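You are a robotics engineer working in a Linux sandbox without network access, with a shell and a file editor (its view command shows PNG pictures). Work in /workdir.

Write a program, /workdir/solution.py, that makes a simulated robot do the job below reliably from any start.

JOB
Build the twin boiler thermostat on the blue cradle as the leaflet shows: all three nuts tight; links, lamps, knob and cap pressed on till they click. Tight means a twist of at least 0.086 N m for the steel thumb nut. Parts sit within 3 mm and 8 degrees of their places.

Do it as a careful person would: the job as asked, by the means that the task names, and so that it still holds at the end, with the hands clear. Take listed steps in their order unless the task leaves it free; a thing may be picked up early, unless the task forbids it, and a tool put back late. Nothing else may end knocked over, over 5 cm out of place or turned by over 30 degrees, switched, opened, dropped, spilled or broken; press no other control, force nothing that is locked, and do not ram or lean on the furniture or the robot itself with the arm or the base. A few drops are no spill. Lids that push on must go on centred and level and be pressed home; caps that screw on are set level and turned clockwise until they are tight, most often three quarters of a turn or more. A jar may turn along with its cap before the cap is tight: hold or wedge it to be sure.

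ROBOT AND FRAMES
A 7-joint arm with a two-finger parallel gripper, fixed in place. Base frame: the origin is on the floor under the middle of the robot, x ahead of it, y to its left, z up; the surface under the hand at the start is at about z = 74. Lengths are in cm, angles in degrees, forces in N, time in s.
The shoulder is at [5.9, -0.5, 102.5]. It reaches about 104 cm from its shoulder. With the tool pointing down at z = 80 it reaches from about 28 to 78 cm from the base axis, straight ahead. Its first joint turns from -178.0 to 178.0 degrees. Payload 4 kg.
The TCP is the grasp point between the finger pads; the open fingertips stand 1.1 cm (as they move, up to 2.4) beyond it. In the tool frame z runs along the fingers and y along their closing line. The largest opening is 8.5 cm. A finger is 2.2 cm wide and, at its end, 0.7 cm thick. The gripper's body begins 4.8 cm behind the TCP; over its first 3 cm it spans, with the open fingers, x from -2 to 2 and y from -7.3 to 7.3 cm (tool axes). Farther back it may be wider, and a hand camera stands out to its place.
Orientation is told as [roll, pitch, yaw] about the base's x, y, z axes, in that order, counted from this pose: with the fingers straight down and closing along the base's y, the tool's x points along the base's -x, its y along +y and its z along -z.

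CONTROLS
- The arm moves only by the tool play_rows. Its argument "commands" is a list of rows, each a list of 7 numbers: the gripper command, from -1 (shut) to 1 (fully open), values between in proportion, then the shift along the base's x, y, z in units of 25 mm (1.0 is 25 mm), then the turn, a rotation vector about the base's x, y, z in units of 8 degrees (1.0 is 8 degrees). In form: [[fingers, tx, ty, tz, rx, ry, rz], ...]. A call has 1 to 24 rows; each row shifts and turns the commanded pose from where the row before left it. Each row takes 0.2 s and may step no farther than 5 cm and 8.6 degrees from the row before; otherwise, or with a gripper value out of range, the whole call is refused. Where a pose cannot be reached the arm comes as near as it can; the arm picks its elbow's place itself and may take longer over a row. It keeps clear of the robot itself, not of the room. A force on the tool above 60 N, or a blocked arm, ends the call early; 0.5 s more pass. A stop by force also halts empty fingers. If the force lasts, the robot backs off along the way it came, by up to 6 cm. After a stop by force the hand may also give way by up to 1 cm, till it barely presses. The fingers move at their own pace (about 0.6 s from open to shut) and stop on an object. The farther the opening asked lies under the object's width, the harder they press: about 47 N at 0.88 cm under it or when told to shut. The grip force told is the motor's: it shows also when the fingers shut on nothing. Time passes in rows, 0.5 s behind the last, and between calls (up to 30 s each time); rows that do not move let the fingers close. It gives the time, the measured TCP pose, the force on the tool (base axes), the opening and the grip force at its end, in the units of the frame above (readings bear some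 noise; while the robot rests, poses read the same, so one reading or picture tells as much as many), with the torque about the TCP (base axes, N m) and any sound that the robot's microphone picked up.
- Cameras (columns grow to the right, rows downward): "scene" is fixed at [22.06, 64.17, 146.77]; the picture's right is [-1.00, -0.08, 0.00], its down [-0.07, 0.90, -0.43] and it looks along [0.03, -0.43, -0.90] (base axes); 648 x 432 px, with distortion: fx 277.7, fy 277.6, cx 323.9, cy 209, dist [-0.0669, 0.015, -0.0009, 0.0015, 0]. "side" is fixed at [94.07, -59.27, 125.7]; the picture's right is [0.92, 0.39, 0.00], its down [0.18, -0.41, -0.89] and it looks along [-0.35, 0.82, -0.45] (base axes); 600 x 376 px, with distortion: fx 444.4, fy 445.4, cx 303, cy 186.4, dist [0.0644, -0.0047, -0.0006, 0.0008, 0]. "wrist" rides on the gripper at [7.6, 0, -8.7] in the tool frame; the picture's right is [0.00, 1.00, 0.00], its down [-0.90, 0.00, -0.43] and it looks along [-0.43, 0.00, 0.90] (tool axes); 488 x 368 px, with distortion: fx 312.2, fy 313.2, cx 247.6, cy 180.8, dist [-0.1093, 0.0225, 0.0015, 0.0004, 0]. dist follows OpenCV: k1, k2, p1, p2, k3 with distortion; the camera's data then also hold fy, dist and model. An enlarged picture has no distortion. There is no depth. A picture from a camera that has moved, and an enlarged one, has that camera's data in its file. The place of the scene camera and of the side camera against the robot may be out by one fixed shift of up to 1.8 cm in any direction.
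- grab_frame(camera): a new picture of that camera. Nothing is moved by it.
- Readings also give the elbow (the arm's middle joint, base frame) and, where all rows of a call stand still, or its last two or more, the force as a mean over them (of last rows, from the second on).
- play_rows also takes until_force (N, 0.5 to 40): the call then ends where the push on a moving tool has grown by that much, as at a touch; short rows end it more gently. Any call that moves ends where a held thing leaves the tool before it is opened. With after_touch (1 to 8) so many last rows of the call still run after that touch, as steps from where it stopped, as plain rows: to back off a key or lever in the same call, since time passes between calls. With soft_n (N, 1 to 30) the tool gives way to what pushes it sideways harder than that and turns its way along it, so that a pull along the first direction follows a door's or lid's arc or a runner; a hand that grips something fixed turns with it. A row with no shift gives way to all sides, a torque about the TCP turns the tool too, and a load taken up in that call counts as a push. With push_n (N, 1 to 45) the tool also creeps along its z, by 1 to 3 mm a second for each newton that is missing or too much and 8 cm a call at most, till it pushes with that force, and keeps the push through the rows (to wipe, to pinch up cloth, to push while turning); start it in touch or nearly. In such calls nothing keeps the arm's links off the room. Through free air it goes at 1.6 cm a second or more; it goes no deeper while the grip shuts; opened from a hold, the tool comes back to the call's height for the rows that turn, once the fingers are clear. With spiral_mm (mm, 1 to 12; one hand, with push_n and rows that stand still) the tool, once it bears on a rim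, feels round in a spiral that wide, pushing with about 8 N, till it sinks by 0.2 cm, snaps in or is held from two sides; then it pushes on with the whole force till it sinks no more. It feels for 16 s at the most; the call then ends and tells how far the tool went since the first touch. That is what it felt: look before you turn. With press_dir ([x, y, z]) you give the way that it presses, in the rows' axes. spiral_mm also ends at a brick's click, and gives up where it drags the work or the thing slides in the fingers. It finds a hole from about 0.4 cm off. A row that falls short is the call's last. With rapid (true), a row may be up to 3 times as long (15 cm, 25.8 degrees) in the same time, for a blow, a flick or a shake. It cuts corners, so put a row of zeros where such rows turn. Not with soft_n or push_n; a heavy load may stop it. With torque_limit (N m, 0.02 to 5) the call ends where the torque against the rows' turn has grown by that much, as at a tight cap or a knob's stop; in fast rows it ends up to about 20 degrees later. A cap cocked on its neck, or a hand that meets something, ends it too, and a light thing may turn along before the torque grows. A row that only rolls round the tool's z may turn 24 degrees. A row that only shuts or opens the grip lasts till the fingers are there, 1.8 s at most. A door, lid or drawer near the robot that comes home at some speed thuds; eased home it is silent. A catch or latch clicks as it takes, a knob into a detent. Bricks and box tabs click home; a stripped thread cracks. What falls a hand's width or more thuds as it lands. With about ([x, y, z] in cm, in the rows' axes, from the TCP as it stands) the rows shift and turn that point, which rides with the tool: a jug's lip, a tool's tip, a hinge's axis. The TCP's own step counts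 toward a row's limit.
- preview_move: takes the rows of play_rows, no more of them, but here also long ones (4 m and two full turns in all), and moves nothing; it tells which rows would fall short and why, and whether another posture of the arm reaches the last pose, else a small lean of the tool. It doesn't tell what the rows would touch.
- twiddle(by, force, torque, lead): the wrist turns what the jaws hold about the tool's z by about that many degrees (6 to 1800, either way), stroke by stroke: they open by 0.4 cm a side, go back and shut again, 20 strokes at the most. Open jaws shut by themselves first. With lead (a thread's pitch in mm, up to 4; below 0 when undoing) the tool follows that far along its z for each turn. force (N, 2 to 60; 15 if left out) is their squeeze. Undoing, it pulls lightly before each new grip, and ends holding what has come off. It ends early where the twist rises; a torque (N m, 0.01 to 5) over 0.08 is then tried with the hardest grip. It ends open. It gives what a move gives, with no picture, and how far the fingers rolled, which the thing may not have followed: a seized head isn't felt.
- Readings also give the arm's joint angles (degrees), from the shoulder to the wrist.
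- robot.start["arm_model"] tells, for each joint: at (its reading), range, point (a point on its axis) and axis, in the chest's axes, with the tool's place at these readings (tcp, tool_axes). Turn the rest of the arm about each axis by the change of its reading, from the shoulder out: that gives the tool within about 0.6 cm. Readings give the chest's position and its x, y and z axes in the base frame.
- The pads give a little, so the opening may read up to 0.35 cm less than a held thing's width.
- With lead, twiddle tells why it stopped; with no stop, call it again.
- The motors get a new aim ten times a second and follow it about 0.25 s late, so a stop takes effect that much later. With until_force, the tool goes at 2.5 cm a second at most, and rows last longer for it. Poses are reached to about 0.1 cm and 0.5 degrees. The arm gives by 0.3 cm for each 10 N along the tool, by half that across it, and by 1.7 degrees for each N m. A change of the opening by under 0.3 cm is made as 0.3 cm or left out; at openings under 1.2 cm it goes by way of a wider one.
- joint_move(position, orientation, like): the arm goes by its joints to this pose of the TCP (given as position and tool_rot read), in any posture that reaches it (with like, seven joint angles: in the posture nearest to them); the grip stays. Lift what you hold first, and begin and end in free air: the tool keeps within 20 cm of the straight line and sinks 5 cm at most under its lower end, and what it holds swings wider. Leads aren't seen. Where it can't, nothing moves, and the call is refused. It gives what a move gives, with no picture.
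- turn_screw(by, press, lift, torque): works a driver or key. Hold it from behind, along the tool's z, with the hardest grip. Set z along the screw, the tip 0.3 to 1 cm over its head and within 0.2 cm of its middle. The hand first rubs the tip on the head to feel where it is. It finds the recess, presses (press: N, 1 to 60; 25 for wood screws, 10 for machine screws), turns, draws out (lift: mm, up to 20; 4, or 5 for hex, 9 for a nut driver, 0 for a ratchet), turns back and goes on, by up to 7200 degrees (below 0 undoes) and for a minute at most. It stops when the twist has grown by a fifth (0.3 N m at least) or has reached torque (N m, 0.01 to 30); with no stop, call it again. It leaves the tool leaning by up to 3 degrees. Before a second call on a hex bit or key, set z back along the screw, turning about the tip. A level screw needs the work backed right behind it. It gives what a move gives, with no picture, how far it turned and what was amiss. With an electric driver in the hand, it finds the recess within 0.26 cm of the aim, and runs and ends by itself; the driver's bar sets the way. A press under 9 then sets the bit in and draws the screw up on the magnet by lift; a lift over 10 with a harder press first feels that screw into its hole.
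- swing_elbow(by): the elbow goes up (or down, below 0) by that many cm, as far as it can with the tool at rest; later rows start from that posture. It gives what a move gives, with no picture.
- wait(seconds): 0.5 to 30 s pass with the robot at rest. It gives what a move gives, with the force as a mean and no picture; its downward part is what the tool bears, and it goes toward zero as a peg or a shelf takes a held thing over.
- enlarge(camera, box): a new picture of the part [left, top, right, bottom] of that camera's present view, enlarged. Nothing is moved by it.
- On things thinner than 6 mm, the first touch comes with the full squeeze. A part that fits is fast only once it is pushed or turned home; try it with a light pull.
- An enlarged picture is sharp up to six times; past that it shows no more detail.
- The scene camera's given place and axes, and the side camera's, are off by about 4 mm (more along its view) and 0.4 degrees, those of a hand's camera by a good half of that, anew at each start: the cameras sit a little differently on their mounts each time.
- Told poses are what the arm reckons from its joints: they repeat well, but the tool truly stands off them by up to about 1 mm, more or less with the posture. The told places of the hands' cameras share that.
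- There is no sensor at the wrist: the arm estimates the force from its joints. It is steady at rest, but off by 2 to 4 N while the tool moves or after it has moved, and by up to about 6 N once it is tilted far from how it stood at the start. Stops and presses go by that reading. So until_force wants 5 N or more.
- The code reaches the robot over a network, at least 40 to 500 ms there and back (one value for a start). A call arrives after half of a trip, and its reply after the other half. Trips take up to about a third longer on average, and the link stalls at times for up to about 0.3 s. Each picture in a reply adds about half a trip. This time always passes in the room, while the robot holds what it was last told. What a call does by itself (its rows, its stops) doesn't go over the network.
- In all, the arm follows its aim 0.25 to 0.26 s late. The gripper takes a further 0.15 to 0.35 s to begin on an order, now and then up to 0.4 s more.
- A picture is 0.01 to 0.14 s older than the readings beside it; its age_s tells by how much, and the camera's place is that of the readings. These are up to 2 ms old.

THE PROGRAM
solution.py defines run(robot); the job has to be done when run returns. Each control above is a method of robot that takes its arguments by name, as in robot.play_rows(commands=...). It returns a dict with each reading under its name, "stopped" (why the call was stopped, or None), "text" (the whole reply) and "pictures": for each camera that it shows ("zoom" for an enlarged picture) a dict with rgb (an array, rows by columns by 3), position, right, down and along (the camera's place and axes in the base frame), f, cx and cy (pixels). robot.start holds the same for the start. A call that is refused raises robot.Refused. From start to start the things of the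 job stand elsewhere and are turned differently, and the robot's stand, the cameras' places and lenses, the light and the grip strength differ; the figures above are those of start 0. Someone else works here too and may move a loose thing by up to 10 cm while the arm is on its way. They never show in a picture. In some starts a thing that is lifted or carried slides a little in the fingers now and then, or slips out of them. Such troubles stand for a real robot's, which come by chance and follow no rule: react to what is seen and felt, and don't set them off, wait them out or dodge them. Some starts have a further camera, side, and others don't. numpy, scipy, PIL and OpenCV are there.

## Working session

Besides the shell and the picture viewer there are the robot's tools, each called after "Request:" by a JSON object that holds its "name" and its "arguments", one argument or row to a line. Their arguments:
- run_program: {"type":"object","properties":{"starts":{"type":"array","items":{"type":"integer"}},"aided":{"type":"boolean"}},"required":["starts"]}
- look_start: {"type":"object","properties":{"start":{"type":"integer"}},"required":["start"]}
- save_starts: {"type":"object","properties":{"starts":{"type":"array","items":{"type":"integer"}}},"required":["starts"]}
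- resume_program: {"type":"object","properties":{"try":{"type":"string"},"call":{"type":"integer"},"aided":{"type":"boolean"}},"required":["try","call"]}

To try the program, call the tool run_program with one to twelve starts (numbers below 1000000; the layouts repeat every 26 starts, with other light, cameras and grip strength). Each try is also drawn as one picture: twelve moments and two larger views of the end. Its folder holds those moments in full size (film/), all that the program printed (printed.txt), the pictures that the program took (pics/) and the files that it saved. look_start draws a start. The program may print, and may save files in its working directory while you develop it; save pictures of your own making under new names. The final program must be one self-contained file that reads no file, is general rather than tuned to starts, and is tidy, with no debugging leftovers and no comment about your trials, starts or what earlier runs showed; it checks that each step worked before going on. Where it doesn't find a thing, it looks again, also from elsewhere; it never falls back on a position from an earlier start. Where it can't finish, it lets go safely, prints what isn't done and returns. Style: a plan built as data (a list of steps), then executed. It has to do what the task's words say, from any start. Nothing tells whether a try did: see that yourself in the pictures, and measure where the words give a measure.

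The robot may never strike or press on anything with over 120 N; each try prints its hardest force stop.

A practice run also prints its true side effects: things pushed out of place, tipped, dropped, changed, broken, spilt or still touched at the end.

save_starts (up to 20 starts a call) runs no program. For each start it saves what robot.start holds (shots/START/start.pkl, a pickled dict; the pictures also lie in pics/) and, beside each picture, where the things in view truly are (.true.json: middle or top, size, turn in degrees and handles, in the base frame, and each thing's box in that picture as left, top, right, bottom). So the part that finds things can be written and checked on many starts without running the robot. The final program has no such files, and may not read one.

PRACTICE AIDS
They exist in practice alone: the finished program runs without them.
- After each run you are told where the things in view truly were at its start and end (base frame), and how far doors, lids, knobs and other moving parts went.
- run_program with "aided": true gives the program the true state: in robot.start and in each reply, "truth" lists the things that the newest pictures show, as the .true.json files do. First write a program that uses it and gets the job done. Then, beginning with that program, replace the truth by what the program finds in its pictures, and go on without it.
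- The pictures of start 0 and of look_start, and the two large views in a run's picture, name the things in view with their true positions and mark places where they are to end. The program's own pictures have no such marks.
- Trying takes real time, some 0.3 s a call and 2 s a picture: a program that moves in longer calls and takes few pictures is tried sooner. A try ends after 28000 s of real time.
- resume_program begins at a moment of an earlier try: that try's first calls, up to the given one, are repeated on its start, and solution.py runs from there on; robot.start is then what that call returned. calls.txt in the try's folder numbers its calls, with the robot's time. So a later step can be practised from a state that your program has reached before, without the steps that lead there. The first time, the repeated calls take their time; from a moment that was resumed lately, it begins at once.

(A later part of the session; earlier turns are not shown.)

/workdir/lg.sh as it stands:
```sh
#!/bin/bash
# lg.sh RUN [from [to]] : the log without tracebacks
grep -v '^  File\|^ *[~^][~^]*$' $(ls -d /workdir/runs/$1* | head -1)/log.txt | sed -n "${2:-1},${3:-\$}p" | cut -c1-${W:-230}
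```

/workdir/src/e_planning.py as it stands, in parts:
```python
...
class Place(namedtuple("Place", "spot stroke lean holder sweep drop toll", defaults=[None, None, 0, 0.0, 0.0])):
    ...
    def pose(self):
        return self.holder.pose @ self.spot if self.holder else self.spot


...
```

Request:
{"name": "run_program", "arguments": {
  "starts": [2,6,1,13]
}}

```text
start 2: the program ran to its end; ended at 1387 s after 569 calls; force stops 0; side effects: none; picture: runs/022_start2/film.png
truly, at the start (base frame, cm): back plate middle [18.1, 42.8, 77.7], turned -3.0 degrees; brass immersion sleeve middle [7.2, 71.6, 77.0], turned 71.0 degrees; brass immersion sleeve middle [33.6, 20.7, 77.0], turned -66.0 degrees; control thermostat middle [46.4, 40.2, 75.7], turned 80.0 degrees; safety limiter middle [44.5, 48.3, 76.1], turned -164.0 degrees; clamp bar middle [4.2, 53.8, 74.4], turned 149.0 degrees; terminal block middle [51.7, 20.4, 75.7], turned -45.0 degrees; cable gland middle [59.2, 12.9, 75.4], turned -45.0 degrees; terminal block middle [55.2, 16.9, 75.7], turned -45.0 degrees; cable gland middle [63.1, 9.0, 75.4], turned -45.0 degrees; housing hood middle [65.5, 21.0, 76.8], turned -45.0 degrees; link plug middle [47.1, 15.8, 75.1], turned -45.0 degrees; link plug middle [50.6, 12.3, 75.1], turned -45.0 degrees; steel thumb nut middle [44.8, 11.4, 74.9], turned -45.0 degrees; steel thumb nut middle [48.7, 7.6, 74.9], turned -45.0 degrees; steel thumb nut middle [52.6, 3.7, 74.9], turned -45.0 degrees
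truly, at the end (base frame, cm): back plate middle [41.7, 34.7, 83.9], turned -45.0 degrees; brass immersion sleeve middle [43.8, 32.8, 79.0], turned 134.0 degrees; brass immersion sleeve middle [39.7, 36.8, 79.0], turned 27.0 degrees; control thermostat middle [39.7, 36.8, 82.6], turned -45.0 degrees; safety limiter middle [43.8, 32.7, 82.5], turned 134.0 degrees; clamp bar middle [41.7, 34.7, 85.1], turned 136.0 degrees; terminal block middle [36.4, 40.1, 82.5], turned 135.0 degrees; cable gland middle [34.7, 41.7, 82.2], turned 135.0 degrees; terminal block middle [46.9, 29.4, 82.5], turned -45.0 degrees; cable gland middle [48.7, 27.7, 82.2], turned -45.0 degrees; housing hood middle [41.7, 34.8, 84.0], turned -45.0 degrees; link plug middle [36.4, 40.1, 83.8], turned -45.0 degrees; link plug middle [46.9, 29.4, 83.8], turned -45.0 degrees; steel thumb nut middle [41.7, 34.7, 86.0], turned 26.0 degrees; steel thumb nut middle [37.7, 38.7, 87.3], turned 70.0 degrees; steel thumb nut middle [45.7, 30.6, 87.3], turned -55.0 degrees
right gland: the gland slipped out of the fingers
safety limiter: the arm did not arrive (out of reach)
safety limiter: the arm did not arrive (out of reach)
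safety limiter: the rack does not show where it should
safety limiter: the arm did not arrive (out of reach)
real 1636 s, calls 569

start 6: the program ran to its end; ended at 297 s after 142 calls; force stops 0; side effects: none; picture: runs/022_start6/film.png
truly, at the start (base frame, cm): back plate middle [24.0, 37.5, 77.7], turned 154.0 degrees; brass immersion sleeve middle [37.7, 22.7, 77.0], turned 114.0 degrees; brass immersion sleeve middle [16.7, 53.7, 77.0], turned -160.0 degrees; control thermostat middle [59.5, 33.4, 75.7], turned -88.0 degrees; safety limiter middle [28.5, 21.6, 76.1], turned 8.0 degrees; clamp bar middle [37.0, 63.9, 74.4], turned -103.0 degrees; terminal block middle [65.1, 4.8, 75.7], turned -51.0 degrees; cable gland middle [71.9, -3.5, 75.4], turned -51.0 degrees; terminal block middle [68.3, 0.9, 75.7], turned -51.0 degrees; cable gland middle [75.4, -7.7, 75.4], turned -51.0 degrees; housing hood middle [85.7, 10.3, 76.8], turned -154.0 degrees; link plug middle [60.1, 0.7, 75.1], turned -51.0 degrees; link plug middle [63.3, -3.2, 75.1], turned -51.0 degrees; steel thumb nut middle [57.4, -3.4, 74.9], turned -51.0 degrees; steel thumb nut middle [60.9, -7.7, 74.9], turned -51.0 degrees; steel thumb nut middle [64.4, -12.0, 74.9], turned -51.0 degrees
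truly, at the end (base frame, cm): back plate middle [52.3, 24.1, 83.9], turned 135.0 degrees; brass immersion sleeve middle [50.3, 26.2, 79.0], turned -165.0 degrees; brass immersion sleeve middle [16.7, 53.7, 77.0], turned -160.0 degrees; control thermostat middle [59.5, 33.4, 75.7], turned -88.0 degrees; safety limiter middle [28.5, 21.6, 76.1], turned 8.0 degrees; clamp bar middle [37.0, 63.9, 74.4], turned -103.0 degrees; terminal block middle [65.1, 4.8, 75.7], turned -51.0 degrees; cable gland middle [71.9, -3.5, 75.4], turned -51.0 degrees; terminal block middle [68.3, 0.9, 75.7], turned -51.0 degrees; cable gland middle [75.4, -7.7, 75.4], turned -51.0 degrees; housing hood middle [85.7, 10.3, 76.8], turned -154.0 degrees; link plug middle [60.1, 0.7, 75.1], turned -51.0 degrees; link plug middle [63.3, -3.2, 75.1], turned -51.0 degrees; steel thumb nut middle [57.4, -3.4, 74.9], turned -51.0 degrees; steel thumb nut middle [60.9, -7.7, 74.9], turned -51.0 degrees; steel thumb nut middle [64.4, -12.0, 74.9], turned -51.0 degrees
right sleeve: the sleeve is not where it was
right sleeve: the sleeve is not where it was
right sleeve: the arm did not arrive (out of reach)
right sleeve: the fingers did not close on the sleeve as they should
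right sleeve: the fingers did not close on the sleeve as they should
right sleeve: the fingers did not close on the sleeve as they should
right sleeve: the fingers did not close on the sleeve as they should
right sleeve: the fingers did not close on the sleeve as they should
Not done: right sleeve, left gland, right gland, left terminal block, right terminal block, left link, right link, control thermostat, safety limiter, clamp bar, middle nut, hood, left nut, right nut, green lamp, red lamp, knob, reset cap
real 247 s, calls 142

start 1: the program ran to its end; ended at 1246 s after 534 calls; force stops 0; side effects: none; picture: runs/022_start1/film.png
truly, at the start (base frame, cm): back plate middle [40.5, 29.9, 77.7], turned 116.0 degrees; brass immersion sleeve middle [35.2, 61.2, 77.0], turned -157.0 degrees; brass immersion sleeve middle [28.7, 65.9, 77.0], turned -48.0 degrees; control thermostat middle [37.8, 43.8, 75.7], turned 122.0 degrees; safety limiter middle [41.2, 17.9, 76.1], turned 39.0 degrees; clamp bar middle [29.0, 54.8, 74.4], turned 139.0 degrees; terminal block middle [67.7, 8.6, 75.7], turned -42.0 degrees; cable gland middle [75.7, 1.4, 75.4], turned -42.0 degrees; terminal block middle [71.4, 5.2, 75.7], turned -42.0 degrees; cable gland middle [79.7, -2.3, 75.4], turned -42.0 degrees; housing hood middle [85.4, 20.3, 76.8], turned 57.0 degrees; link plug middle [63.4, 3.7, 75.1], turned -42.0 degrees; link plug middle [67.1, 0.4, 75.1], turned -42.0 degrees; steel thumb nut middle [61.3, -0.8, 74.9], turned -42.0 degrees; steel thumb nut middle [65.4, -4.4, 74.9], turned -42.0 degrees; steel thumb nut middle [69.5, -8.1, 74.9], turned -42.0 degrees
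truly, at the end (base frame, cm): back plate middle [55.8, 27.6, 83.9], turned 135.0 degrees; brass immersion sleeve middle [53.8, 29.7, 79.0], turned -105.0 degrees; brass immersion sleeve middle [57.9, 25.6, 79.0], turned 14.0 degrees; control thermostat middle [53.8, 29.7, 82.6], turned -45.0 degrees; safety limiter middle [57.9, 25.7, 82.5], turned -45.0 degrees; clamp bar middle [55.8, 27.7, 85.1], turned 137.0 degrees; terminal block middle [50.5, 33.0, 82.5], turned 135.0 degrees; cable gland middle [48.8, 34.7, 82.2], turned 135.0 degrees; terminal block middle [61.1, 22.3, 82.5], turned -45.0 degrees; cable gland middle [62.8, 20.7, 82.2], turned -45.0 degrees; housing hood middle [55.8, 27.7, 84.0], turned -45.0 degrees; link plug middle [50.5, 33.0, 83.8], turned -45.0 degrees; link plug middle [61.1, 22.3, 83.8], turned -45.0 degrees; steel thumb nut middle [55.8, 27.6, 86.0], turned -84.0 degrees; steel thumb nut middle [51.8, 31.6, 87.3], turned -103.0 degrees; steel thumb nut middle [59.9, 23.6, 87.3], turned -53.0 degrees
hood: there is no clear way for the hand
hood: there is no clear way for the hand
real 1514 s, calls 534

start 13: the program ran to its end; ended at 1209 s after 504 calls; force stops 0; side effects: none; picture: runs/022_start13/film.png
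truly, at the start (base frame, cm): back plate middle [14.4, 47.4, 77.7], turned 151.0 degrees; brass immersion sleeve middle [55.5, 34.3, 77.0], turned -154.0 degrees; brass immersion sleeve middle [29.5, 45.1, 77.0], turned 6.0 degrees; control thermostat middle [35.1, 30.4, 75.7], turned -83.0 degrees; safety limiter middle [45.7, 51.8, 76.1], turned 63.0 degrees; clamp bar middle [48.8, 60.1, 74.4], turned 170.0 degrees; terminal block middle [67.2, 5.1, 75.7], turned -47.0 degrees; cable gland middle [74.6, -2.7, 75.4], turned -47.0 degrees; terminal block middle [70.6, 1.4, 75.7], turned -47.0 degrees; cable gland middle [78.3, -6.7, 75.4], turned -47.0 degrees; housing hood middle [65.1, 25.1, 76.8], turned -39.0 degrees; link plug middle [62.5, 0.6, 75.1], turned -47.0 degrees; link plug middle [65.9, -3.0, 75.1], turned -47.0 degrees; steel thumb nut middle [60.1, -3.7, 74.9], turned -47.0 degrees; steel thumb nut middle [63.9, -7.7, 74.9], turned -47.0 degrees; steel thumb nut middle [67.6, -11.7, 74.9], turned -47.0 degrees
truly, at the end (base frame, cm): back plate middle [52.3, 24.1, 83.9], turned 135.0 degrees; brass immersion sleeve middle [50.3, 26.2, 79.0], turned -105.0 degrees; brass immersion sleeve middle [54.4, 22.1, 79.0], turned 74.0 degrees; control thermostat middle [50.3, 26.2, 82.6], turned 136.0 degrees; safety limiter middle [54.4, 22.1, 82.5], turned 135.0 degrees; clamp bar middle [52.3, 24.2, 85.1], turned 136.0 degrees; terminal block middle [47.0, 29.4, 82.5], turned -45.0 degrees; cable gland middle [45.3, 31.1, 82.2], turned 135.0 degrees; terminal block middle [57.6, 18.8, 82.5], turned 135.0 degrees; cable gland middle [59.3, 17.1, 82.2], turned -45.0 degrees; housing hood middle [52.3, 24.1, 84.0], turned -45.0 degrees; link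 plug middle [47.0, 29.4, 83.8], turned -45.0 degrees; link plug middle [57.6, 18.8, 83.8], turned -45.0 degrees; steel thumb nut middle [52.3, 24.1, 86.0], turned -112.0 degrees; steel thumb nut middle [48.3, 28.1, 87.3], turned 173.0 degrees; steel thumb nut middle [56.4, 20.0, 87.3], turned -115.0 degrees
real 1465 s, calls 504
```

View /workdir/runs/022_start13/film.png

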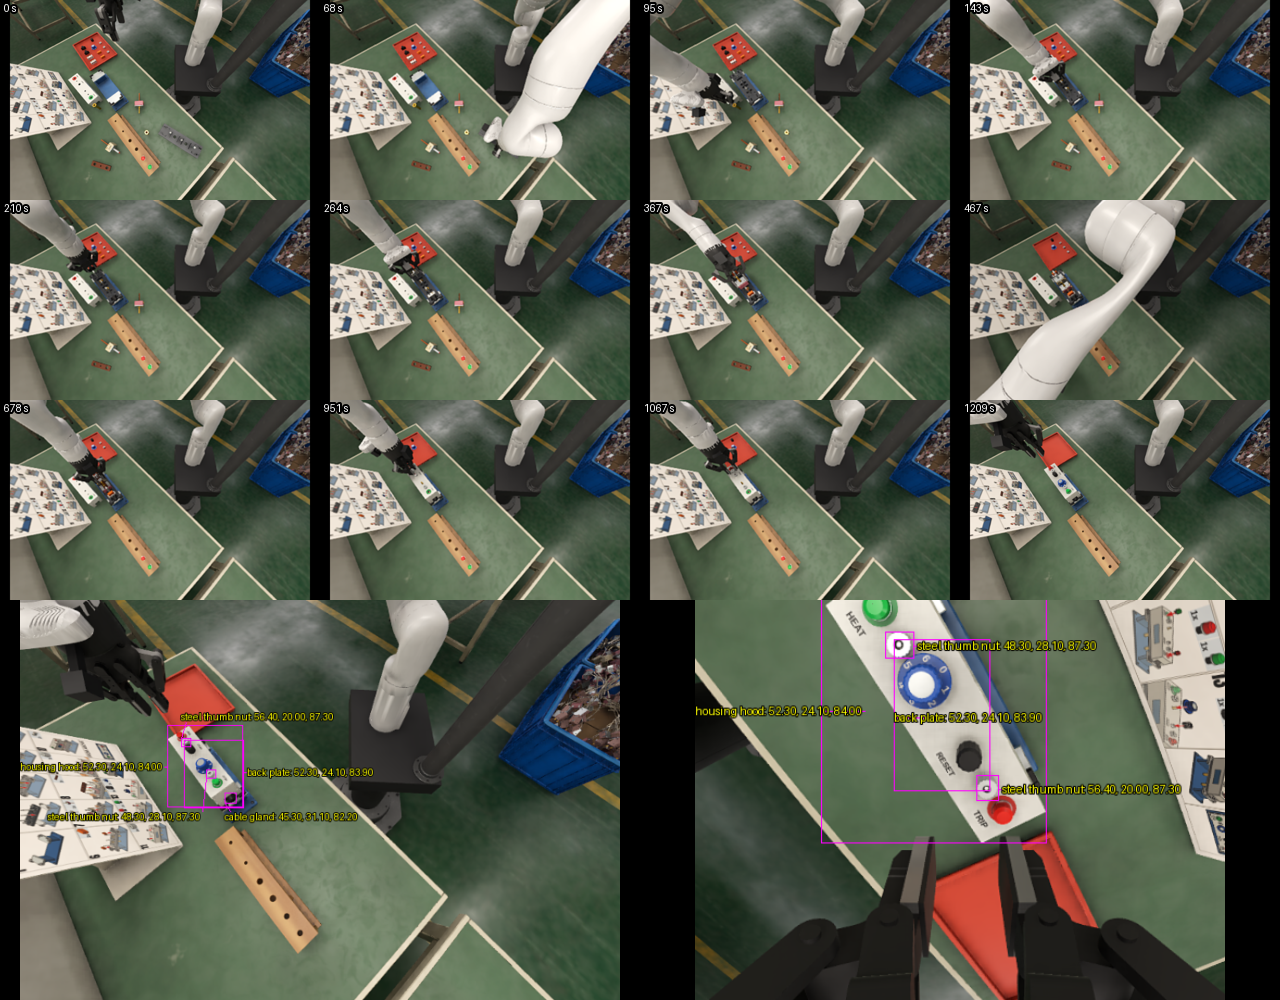

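```bash
cd /workdir; W=200 ./lg.sh 022_start13 > /tmp/l.txt; awk '/^STATE 12/,0' /tmp/l.txt | grep -v "^ *#[0-9]* play [0-9]*  t\|^ *> \(carry\|take\|bring\)" | sed 's/ e \[[^]]*\]//; s/stopped in row//' | cut -c1-190 | head -150
```

```text
STATE 12 call 261
> do middle nut (470s)
f081 nut q0.66 s0.70 v1.00 [-0.05 -0.08  0.   -0.77  0.05  6.33]
f082 nut q0.63 s0.65 v1.00 [ 0.    0.01 -0.   -0.    0.    2.67]
#266 play 5 {'until_force': 9} t502 [59.91, -3.68, 77.07] F [-1.3, 0.4, 1.7] w 2.71 0.1 j3 -4 
f083 plate q0.70 s0.61 v0.31 [-0.03  0.   -0.    0.    0.    0.1 ]
f084 nut q0.61 s0.66 v1.00 [-0.02 -0.01 -0.03 -0.13  0.   -0.13]
f085 nut q0.61 s0.67 v1.00 [ 0.   -0.01 -0.07  0.   -0.42 -0.6 ]
> screw middle nut (489s)
#274 play 13 {'until_force': 7} t514 [52.25, 24.14, 88.97] F [-1.3, 0.2, 0.4] w 1.61 26.9 j3 3  7: TOUCH
= lower 0.8
#275 play 3 {'push_n': 12, 'spiral_mm': 2.0, 'press_dir': [0, 0, -1]} t532 [52.31, 24.08, 88.46] F [-0.6, 1.2, 8.1] w 1.56 25.9 j3 4 the tool went since the first touch: [0.03, -
#277 play 6 {'until_force': 7} t534 [52.27, 24.0, 88.44] F [-1.1, 1.1, -0.7] w 1.56 25.3 j3 3  4: TOUCH
= lower 0.27
#299 twid 0 {'by': 40.0, 'force': 15, 'torque': 0.12, 'lead': 0.8} t631 [52.26, 24.16, 88.16] F [-0.2, -0.1, 0.5] w 2.47 0.1 j3 19 fingers rolled: 40.0 strokes: 1
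#303 twid 0 {'by': 40.0, 'force': 15, 'torque': 0.12, 'lead': 0.8} t651 [52.23, 24.12, 88.14] F [-0.6, -0.9, -1.3] w 2.47 0.0 j3 19 fingers rolled: 40.0 strokes: 1
#307 twid 0 {'by': 40.0, 'force': 15, 'torque': 0.12, 'lead': 0.8} t678 [52.18, 24.05, 88.17] F [-0.8, -1.7, 0.2] w 2.52 0.0 j3 12 fingers rolled: 27.0 strokes: 2 stopped: the tw
f086 nut q0.71 s0.66 v1.00 [-0.01 -0.03 -0.    0.47 -0.12  0.82]
= inspect -0.0
STATE 13 call 309
> do hood (736s)
f087 hood q0.86 s0.91 v0.97 [ 0.1   0.02  0.05 -0.05  0.1   0.06]
f088 hood q0.86 s0.92 v0.97 [-0.01  0.02  0.02  0.    0.    0.  ]
#313 play 6 {'until_force': 9} t686 [65.02, 25.15, 79.62] F [-1.5, -2.2, 2.0] w 6.84 0.0 j3 10 
f089 plate q0.69 s0.74 v0.14 [ 0.02 -0.04 -0.01  0.    0.01  0.11]
f090 plate q0.69 s0.74 v0.14 [ 0.02 -0.04 -0.01  0.    0.01  0.11]
f091 hood q0.88 s0.92 v0.67 [ 0.05 -0.03  0.02 -0.14  0.09  0.28]
f092 hood q0.88 s0.92 v0.67 [ 0.04 -0.03  0.03 -0.2   0.08  0.28]
> set hood (754s)
#324 play 7 {'until_force': 7} t702 [52.22, 24.09, 93.14] F [-1.6, -1.6, 0.8] w 5.81 26.0 j3 11 
#325 play 13 {'until_force': 7} t705 [52.22, 24.06, 87.13] F [-1.0, -1.3, -0.4] w 5.81 26.0 j3 11 
#326 play 7 {'until_force': 7} t707 [52.23, 24.04, 86.87] F [-1.3, -1.4, 2.2] w 5.81 25.8 j3 11  6: TOUCH
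= lower 0.07
f093 hood q0.87 s0.92 v0.95 [ 0.    0.02  0.04  0.02  0.11 -0.1 ]
= inspect 0.04
STATE 14 call 329
> do left nut (765s)
f094 nut q0.64 s0.67 v1.00 [-0.01 -0.11  0.01 -0.45  0.12 -3.78]
f095 nut q0.63 s0.67 v1.00 [ 0.  -0.   0.  -0.   0.  -0.9]
#334 play 6 {'until_force': 9} t721 [63.72, -7.74, 77.08] F [-0.6, -1.6, 1.7] w 2.57 0.0 j3 -14 
f096 hood q0.90 s0.89 v0.51 [-0.03 -0.03  0.01  0.02 -0.02 -0.06]
f097 nut q0.60 s0.65 v1.00 [ 0.02 -0.01  0.02  0.06 -0.6   0.16]
f098 nut q0.61 s0.65 v1.00 [-0.   -0.01  0.04  0.33 -1.48  0.82]
> screw left nut (782s)
#343 play 13 {'until_force': 7} t736 [48.09, 28.05, 89.95] F [0.4, -1.8, -3.3] w 1.49 22.3 j3 -2  8: TOUCH
= lower 0.43
#365 twid 0 {'by': 40.0, 'force': 15, 'torque': 0.12, 'lead': 0.8} t836 [48.22, 28.02, 89.46] F [-0.8, -0.7, 0.4] w 2.47 0.0 j3 16 fingers rolled: 40.0 strokes: 1
#369 twid 0 {'by': 40.0, 'force': 15, 'torque': 0.12, 'lead': 0.8} t855 [48.14, 28.17, 89.47] F [-0.6, -0.7, 0.2] w 2.47 0.1 j3 16 fingers rolled: 40.0 strokes: 1
#373 twid 0 {'by': 40.0, 'force': 15, 'torque': 0.12, 'lead': 0.8} t873 [48.16, 28.06, 89.47] F [-1.1, -1.5, -0.8] w 2.47 0.1 j3 16 fingers rolled: 40.0 strokes: 1
#377 twid 0 {'by': 40.0, 'force': 15, 'torque': 0.12, 'lead': 0.8} t898 [48.09, 28.12, 89.45] F [-2.0, -0.2, -1.0] w 2.4 0.0 j3 6 fingers rolled: 1.0 strokes: 2 stopped: the twis
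f099 nut q0.76 s0.66 v1.00 [-0.01  0.04  0.    0.37  0.4   0.37]
= inspect 0.0
STATE 15 call 379
> do right nut (1009s)
f100 nut q0.64 s0.67 v1.00 [-0.01 -0.08  0.01 -0.3   0.24 -3.96]
f101 nut q0.64 s0.68 v1.00 [ 0.   -0.    0.   -0.   -0.   -1.21]
#384 play 6 {'until_force': 9} t911 [67.53, -11.76, 77.07] F [-1.6, -1.2, 0.6] w 2.71 0.2 j3 -15 
f102 hood q0.77 s0.80 v0.58 [-0.02  0.12  0.01  0.   -0.02 -0.33]
f103 nut q0.63 s0.65 v1.00 [ 0.01 -0.04  0.01  0.02 -0.52  0.1 ]
f104 nut q0.63 s0.65 v1.00 [-0.   -0.05  0.01  0.19 -1.42  0.32]
> screw right nut (1027s)
#392 play 12 {'until_force': 7} t925 [56.2, 20.06, 89.91] F [-2.8, -1.3, 0.1] w 1.49 25.0 j3 -0  10: TOUCH
= lower 0.42
#414 twid 0 {'by': 40.0, 'force': 15, 'torque': 0.12, 'lead': 0.8} t1024 [56.23, 20.15, 89.54] F [-1.4, -0.2, -0.5] w 2.47 0.2 j3 16 fingers rolled: 40.0 strokes: 1
#418 twid 0 {'by': 40.0, 'force': 15, 'torque': 0.12, 'lead': 0.8} t1042 [56.23, 20.22, 89.41] F [-3.4, -1.8, 0.3] w 2.47 0.0 j3 17 fingers rolled: 40.0 strokes: 1
#422 twid 0 {'by': 40.0, 'force': 15, 'torque': 0.12, 'lead': 0.8} t1067 [56.2, 20.17, 89.55] F [-2.3, 0.0, 1.0] w 2.52 0.0 j3 11 fingers rolled: 15.0 strokes: 2 stopped: the twi
f105 nut q0.75 s0.63 v1.00 [ 0.08  0.   -0.01  0.37  0.58 -0.89]
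= inspect -0.01
STATE 16 call 424
> do green lamp (1259s)
f106 green lamp q0.73 s0.99 v0.85 [ 0.06 -0.08 -0.02 -0.22  0.02  1.43]
f107 green lamp q0.68 s0.87 v0.85 [-0.    0.01 -0.   -0.    0.    0.29]
#429 play 6 {'until_force': 9} t1082 [27.04, 57.65, 82.86] F [-0.9, -0.4, 1.1] w 2.47 0.2 j3 -23 
f108 hood q0.83 s0.92 v0.45 [ 0.11 -0.14  0.02  0.01  0.02  0.11]
f109 green lamp q0.25 s0.66 v0.94 [ 0.06 -0.06  0.06 -0.06  1.37  0.09]
f110 green lamp q0.26 s0.66 v0.94 [ 0.01 -0.06  0.16  0.02  2.48  0.33]
> press green lamp (1278s)
#437 play 13 {'until_force': 7} t1095 [46.57, 29.89, 89.64] F [-0.8, -1.5, 2.4] w 1.49 25.9 j3 -28  13: TOUCH
= lower 0.06
#438 play 8 {'until_force': 22} t1097 [46.51, 29.86, 89.47] F [-1.7, -0.8, 0.2] w 1.49 26.3 j3 -28 heard: snap  8: TOUCH
f111 green lamp q0.76 s0.84 v0.85 [-0.02 -0.   -0.   -0.16 -0.14  0.09]
= inspect -0.0
STATE 17 call 441
> do red lamp (1296s)
f112 red lamp q0.85 s0.94 v0.81 [-0.06  0.02 -0.04 -0.08 -0.05 -0.1 ]
f113 red lamp q0.80 s0.83 v0.81 [ 0.01  0.01 -0.   -0.   -0.   -0.32]
#445 play 5 {'until_force': 9} t1109 [29.77, 54.94, 82.92] F [-2.0, -1.3, 2.7] w 2.47 0.0 j3 -5 
f114 hood q0.88 s0.93 v0.51 [ 0.01  0.05  0.01 -0.01 -0.    0.11]
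f115 red lamp q0.59 s0.67 v0.89 [ 0.05 -0.05  0.05  0.    1.06 -0.1 ]
f116 red lamp q0.59 s0.69 v0.89 [ 0.01 -0.05  0.13  0.    2.27 -0.19]
> press red lamp (1315s)
#454 play 13 {'until_force': 7} t1124 [58.13, 18.37, 89.69] F [-1.8, -2.3, 2.1] w 1.44 25.3 j3 -26  13: TOUCH
= lower 0.05
#455 play 8 {'until_force': 22} t1127 [58.06, 18.36, 89.54] F [-1.1, -0.6, 0.9] w 1.44 25.8 j3 -26 heard: snap  8: TOUCH
f117 red lamp q0.77 s0.79 v0.81 [ 0.02  0.   -0.    0.11 -0.04  0.14]
= inspect -0.0
STATE 18 call 458
> do knob (1331s)
f118 knob q0.76 s0.77 v0.89 [ 0.1  -0.12  0.05  0.21  0.06  0.19]
f119 knob q0.76 s0.77 v0.89 [ 0.01 -0.02  0.    0.    0.   -0.03]
#462 play 5 {'until_force': 9} t1138 [71.27, -7.74, 77.18] F [-1.5, -0.3, 0.8] w 3.36 0.0 j3 -23 
f120 hood q0.89 s0.91 v0.50 [-0.03 -0.04  0.02 -0.    0.   -0.11]
f121 knob q0.65 s0.66 v0.78 [-0.03 -0.02 -0.04 -0.17 -0.59 -0.05]
f122 knob q0.65 s0.66 v0.78 [-0.01 -0.02 -0.08 -0.21 -0.72 -0.17]
> press knob (1349s)
#470 play 15 {'until_force': 7} t1151 [50.26, 26.21, 90.91] F [-1.2, -1.0, 0.2] w 2.33 25.9 j3 -27  7: TOUCH
= lower 1.22
#471 play 3 {'push_n': 12, 'spiral_mm': 2.0, 'press_dir': [0, 0, -1]} t1155 [50.19, 26.05, 89.88] F [-2.1, -0.2, 1.7] w 2.33 24.7 j3 -27 the tool went since the first touch: [-0.07,
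#472 play 6 {'until_force': 7} t1157 [50.21, 26.06, 89.88] F [-1.3, -0.1, 2.2] w 2.33 24.9 j3 -27  5: TOUCH
= lower 0.19
#473 play 9 {'until_force': 22} t1159 [50.24, 26.08, 89.85] F [-1.4, -1.3, 3.9] w 2.33 24.9 j3 -27  9: TOUCH
#474 play 12 {'until_force': 40} t1162 [50.28, 26.11, 89.63] F [-10.4, -6.7, 37.7] w 2.33 25.5 j3 -27 heard: snap
f123 knob q0.75 s0.74 v0.89 [ 0.04 -0.06  0.01 -0.08 -0.09  0.  ]
= inspect 0.01
STATE 19 call 480
> do reset cap (1397s)
f124 cap q0.68 s0.66 v1.00 [ 0.05 -0.17  0.01 -0.39 -0.23 -0.45]
f125 cap q0.68 s0.66 v1.00 [ 0.   -0.01 -0.   -0.   -0.   -0.21]
#484 play 6 {'until_force': 9} t1178 [74.32, -14.33, 77.0] F [-1.2, -1.7, 0.6] w 2.83 0.0 j3 -19 
f126 hood q0.88 s0.84 v0.41 [-0.05  0.    0.01  0.01 -0.01  0.19]
f127 cap q0.75 s0.66 v1.00 [-0.01 -0.01  0.   -0.08 -0.37 -0.12]
f128 cap q0.75 s0.67 v1.00 [-0.   -0.   -0.01 -0.09 -0.58 -0.74]
> press reset cap (1418s)
#492 play 15 {'until_force': 7} t1193 [54.33, 22.05, 89.63] F [-2.1, -0.5, 3.0] w 1.75 25.6 j3 -24  15: TOUCH
= lower 0.05
#493 play 8 {'until_force': 22} t1196 [54.38, 22.12, 89.3] F [-4.9, -3.0, 23.1] w 1.75 25.0 j3 -24 
#497 play 10 {'until_force': 40} t1201 [54.38, 22.12, 89.17] F [-8.4, -3.7, 31.3] w 1.75 24.6 j3 -23 heard: snap
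f129 cap q0.78 s0.67 v1.00 [ 0.09  0.04 -0.01 -0.37 -0.03 -0.48]
= inspect -0.01
> withdraw (1465s)
```

```bash
cd /workdir; cat > sl.sh <<'EOF'
#!/bin/bash
# sl.sh RUN FROMSTATE TOSTATE [all] : short log between two steps
F='^ *#[0-9]* play [0-9]*  t\|^ *> \(carry\|take\|bring\)\|^ *! \(carry\|take\|bring\)'; [ -n "$4" ] && F='^ *> \(carry\|bring\)\|^ *! \(carry\|take\|bring\)'
W=400 /workdir/lg.sh $1 | awk "/^ *STATE $2 /,/^ *STATE $3 /" | grep -v "$F" | sed "s/^ *//; s/ e \[[^]]*\]//; s/stopped in row//; s/{'until_force': \([0-9]*\)}/uf\1/; s/{'push_n'[^}]*}/SPIRAL/; s/{'by'[^}]*}//; s/the tool went since the first touch//; s/{'position'[^}]*}//; s/; the commanded pose.*//; s/  */ /g" | cut -c1-${W:-170}
EOF
chmod +x sl.sh; ./sl.sh 022_start6 2 3 all | head -70; ./sl.sh 022_start2 1 2
```

```text
STATE 2 call 65
> do right sleeve (124s)
> take sleeve (125s)
> examine sleeve (125s)
#66 play 24 t121 [84.86, -23.34, 94.32] F [1.0, -2.8, -1.2] w 2.43 0.1 j3 -0 
#67 play 24 t127 [84.48, -29.85, 90.14] F [1.2, -2.0, -0.6] w 2.43 0.0 j3 4 
#68 play 5 t128 [85.03, -28.61, 89.09] F [0.0, -2.2, 0.4] w 2.43 0.1 j3 -1 
#69 play 2 t130 [85.03, -28.59, 89.04] F [0.2, -2.0, 0.3] w 8.51 0.1 j3 -1 
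find sleeve (True,) []
! examine the sleeve is not where it was
! do the sleeve is not where it was
> do right sleeve (133s)
> look_round (133s)
#71 play 24 t136 [78.69, -26.1, 98.93] F [0.2, -2.0, -0.1] w 8.51 0.0 j3 -1 
#72 play 4 t138 [78.28, -26.08, 100.78] F [0.3, -2.7, -0.7] w 8.51 0.0 j3 -1 
find sleeve (True,) [0.39, 0.34, 0.34] [ 86.69 -43.19 74.75] [-0.86 -0.5 0.05]
stock: dropped [] missing []
> take sleeve (139s)
> examine sleeve (139s)
#76 play 24 t145 [74.44, -36.71, 89.1] F [0.6, -2.0, -0.5] w 8.51 0.0 j3 -2 
find sleeve (True,) []
! examine the sleeve is not where it was
! do the sleeve is not where it was
> do right sleeve (143s)
> look_round (143s)
#78 play 24 t151 [63.78, -33.28, 86.42] F [1.0, -4.4, 0.0] w 8.51 0.1 j3 45 
#79 play 24 t157 [69.47, -31.59, 99.22] F [0.8, -3.7, -1.3] w 8.51 0.1 j3 -1 
#80 play 6 t159 [68.42, -33.17, 100.56] F [-0.2, -3.0, 0.1] w 8.51 0.1 j3 -4 out of reach, approached as far as the arm can: row 5 (row 5: joint 5, 7 at its end (1 is at 
#81 play 1 t160 [68.43, -33.16, 101.98] F [0.5, -3.3, 0.8] w 8.51 0.1 j3 -5 
#82 join 0 t172 [68.46, -33.19, 102.0] F [0.5, -2.5, -0.8] w 8.51 0.2 j3 8 
! look_round the arm did not arrive (out of reach)
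! do the arm did not arrive (out of reach)
> do right sleeve (154s)
> look_round (154s)
#83 play 7 t174 [68.18, -33.2, 100.75] F [-0.3, -3.2, 0.7] w 8.51 0.0 j3 17 
find sleeve (True,) [0.37, 0.37, 0.37] [ 72.87 -37.69 74.75] [-0.87 -0.5 0.05]
stock: dropped [] missing []
> take sleeve (159s)
> examine sleeve (159s)
#87 play 24 t182 [64.9, -34.56, 89.68] F [0.9, -2.3, -1.3] w 8.51 0.1 j3 -6 
#88 play 4 t184 [65.53, -33.61, 88.73] F [0.6, -0.1, -0.7] w 8.51 0.0 j3 -12 
find sleeve (True,) [0.38, 0.38, 0.38] [ 70.37 -37.13 74.75] [-0.87 -0.49 0.05]
#90 play 7 t190 [68.35, -35.07, 81.03] F [1.4, -2.5, -0.5] w 2.17 0.0 j3 -15 
f014 sleeve q0.61 s0.38 v1.00 [-0.01 0.42 -0.02 -0.28 0.27 0.03]
> examine sleeve (169s)
#92 play 7 t192 [63.92, -33.43, 88.89] F [-0.5, -1.6, -0.7] w 2.17 0.0 j3 -19 
#93 play 2 t194 [63.92, -33.44, 88.81] F [-0.8, -1.7, -0.1] w 8.51 0.1 j3 -19 
find sleeve (True,) [0.38, 0.38, 0.37] [ 67.11 -36.29 74.74] [-0.86 -0.5 0.05]
#95 play 8 t201 [65.02, -34.21, 81.11] F [1.3, -2.3, -0.3] w 2.17 0.1 j3 -11 
f015 sleeve q0.65 s0.43 v0.99 [ 0.56 0.38 0.02 -0.6 0.59 0.25]
f016 sleeve q0.63 s0.42 v0.99 [ 0. 0. 0. -0. 0. -0.02]
#97 play 1 t202 [66.43, -34.64, 78.92] F [0.2, -3.3, -1.3] w 2.17 0.1 j3 -11 
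#98 play 6 uf9 t204 [67.17, -35.42, 76.64] F [-0.7, -1.9, 1.1] w 2.17 0.0 j3 -10 
#99 play 2 t206 [67.17, -35.4, 76.65] F [-0.7, -1.7, 0.9] w 0.36 0.1 j3 -10 
#100 play 2 t207 [67.17, -35.41, 76.65] F [-0.7, -1.7, 1.1] w 2.17 0.1 j3 -10 
#101 play 4 t209 [65.57, -33.84, 81.13] F [0.2, -1.4, -0.1] w 2.17 0.1 j3 -12 
! do the fingers did not close on the sleeve as they should
> do right sleeve (183s)
> take sleeve (184s)
> examine sleeve (184s)
#102 play 8 t212 [62.18, -32.69, 88.94] F [1.0, -2.5, -0.3] w 2.17 0.0 j3 -25 
#103 play 2 t213 [62.19, -32.7, 88.92] F [1.0, -2.6, -0.4] w 8.51 0.1 j3 -25 
find sleeve (True,) [0.38, 0.37, 0.37] [ 69.89 -39.65 74.74] [-0.86 -0.5 0.05]
#105 play 24 t223 [67.8, -37.58, 81.12] F [2.3, -1.2, -1.0] w 2.17 0.0 j3 -48 
f017 sleeve q0.62 s0.42 v0.97 [ 0.4 0.3 0. -0.48 -0.09 0.12]
f018 sleeve q0.62 s0.42 v0.97 [-0.01 0.01 0. -0. -0. -0.02]
#107 play 1 t224 [68.98, -38.1, 78.84] F [0.0, -1.4, 0.2] w 2.17 0.2 j3 -47 
#108 play 5 uf9 t226 [69.81, -38.89, 76.64] F [0.7, -1.7, 0.1] w 2.17 0.1 j3 -46 
#109 play 2 t227 [69.8, -38.88, 76.66] F [0.7, -1.7, -0.1] w 0.36 0.1 j3 -46 
#110 play 2 t229 [69.8, -38.88, 76.65] F [0.6, -1.8, 0.0] w 2.17 0.0 j3 -46 
STATE 1 call 63
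> do left sleeve (125s)
f012 sleeve q0.89 s0.85 v0.92 [-0.05 -0.19 0.07 -0.29 0.3 6.02]
f013 sleeve q0.86 s0.80 v0.93 [-0. -0. 0. -0. -0. 0.16]
#67 play 5 uf9 t128 [33.45, 20.54, 81.76] F [1.1, -0.6, 1.6] w 2.73 0.1 j3 -22 
f014 plate q0.77 s0.76 v0.58 [-0.04 0.04 -0.01 0. 0. 0.21]
f015 sleeve q0.75 s0.72 v0.94 [-0.05 -0.06 -0.05 0.53 -0.18 -0.2 ]
f016 sleeve q0.74 s0.70 v0.94 [-0.01 -0.06 -0.12 0.6 -0.31 -0.14]
> set left sleeve (142s)
#75 play 7 uf7 t141 [39.68, 36.72, 88.26] F [-1.1, -0.2, 0.6] w 1.72 48.0 j3 -44 
#76 play 9 uf7 t143 [39.68, 36.71, 84.02] F [1.2, 0.8, -0.2] w 1.72 47.7 j3 -41 
#77 play 7 uf7 t146 [39.65, 36.74, 83.79] F [-0.1, -1.0, 0.4] w 1.72 48.2 j3 -41 6: TOUCH
= lower 0.07
f017 sleeve q0.82 s0.85 v0.50 [ 0.01 0.03 -0. -0.51 0.9 -0.38]
= inspect -0.0
STATE 2 call 80
```

```bash
cd /workdir && ls && wc -l src/*
```

```text
build.sh
det.py
dev
dev_common.py
lg.sh
mont.py
pics
plan_t.py
res.sh
runs
shots
sl.sh
solution.py
src
start0
t.py
t1.py
v.png
v2.png
  250 src/a_geometry.py
  156 src/b1_parts.py
  133 src/b2_kinds.py
  255 src/c1_vision.py
  161 src/c2_finding.py
  199 src/d_arm.py
  288 src/e_planning.py
   30 src/f_plan.py
  172 src/g_senses.py
  159 src/h_handling.py
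  134 src/i_builder.py
 1937 total
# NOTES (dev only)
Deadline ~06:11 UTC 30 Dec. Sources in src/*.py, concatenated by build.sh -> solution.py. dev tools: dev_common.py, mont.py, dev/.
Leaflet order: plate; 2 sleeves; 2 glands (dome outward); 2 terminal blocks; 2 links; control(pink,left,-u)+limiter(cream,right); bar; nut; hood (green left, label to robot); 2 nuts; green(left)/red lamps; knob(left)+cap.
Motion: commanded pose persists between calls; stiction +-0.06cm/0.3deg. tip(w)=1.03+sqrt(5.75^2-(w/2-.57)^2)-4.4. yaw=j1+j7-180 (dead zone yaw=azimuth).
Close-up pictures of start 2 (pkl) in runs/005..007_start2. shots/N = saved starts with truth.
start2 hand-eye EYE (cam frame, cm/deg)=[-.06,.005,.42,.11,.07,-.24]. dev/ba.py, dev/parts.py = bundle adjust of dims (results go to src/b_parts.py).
enlarge reply has NO arm readings. run_program output costs ~1.4k tokens per start: ALWAYS try one start before a batch.
```

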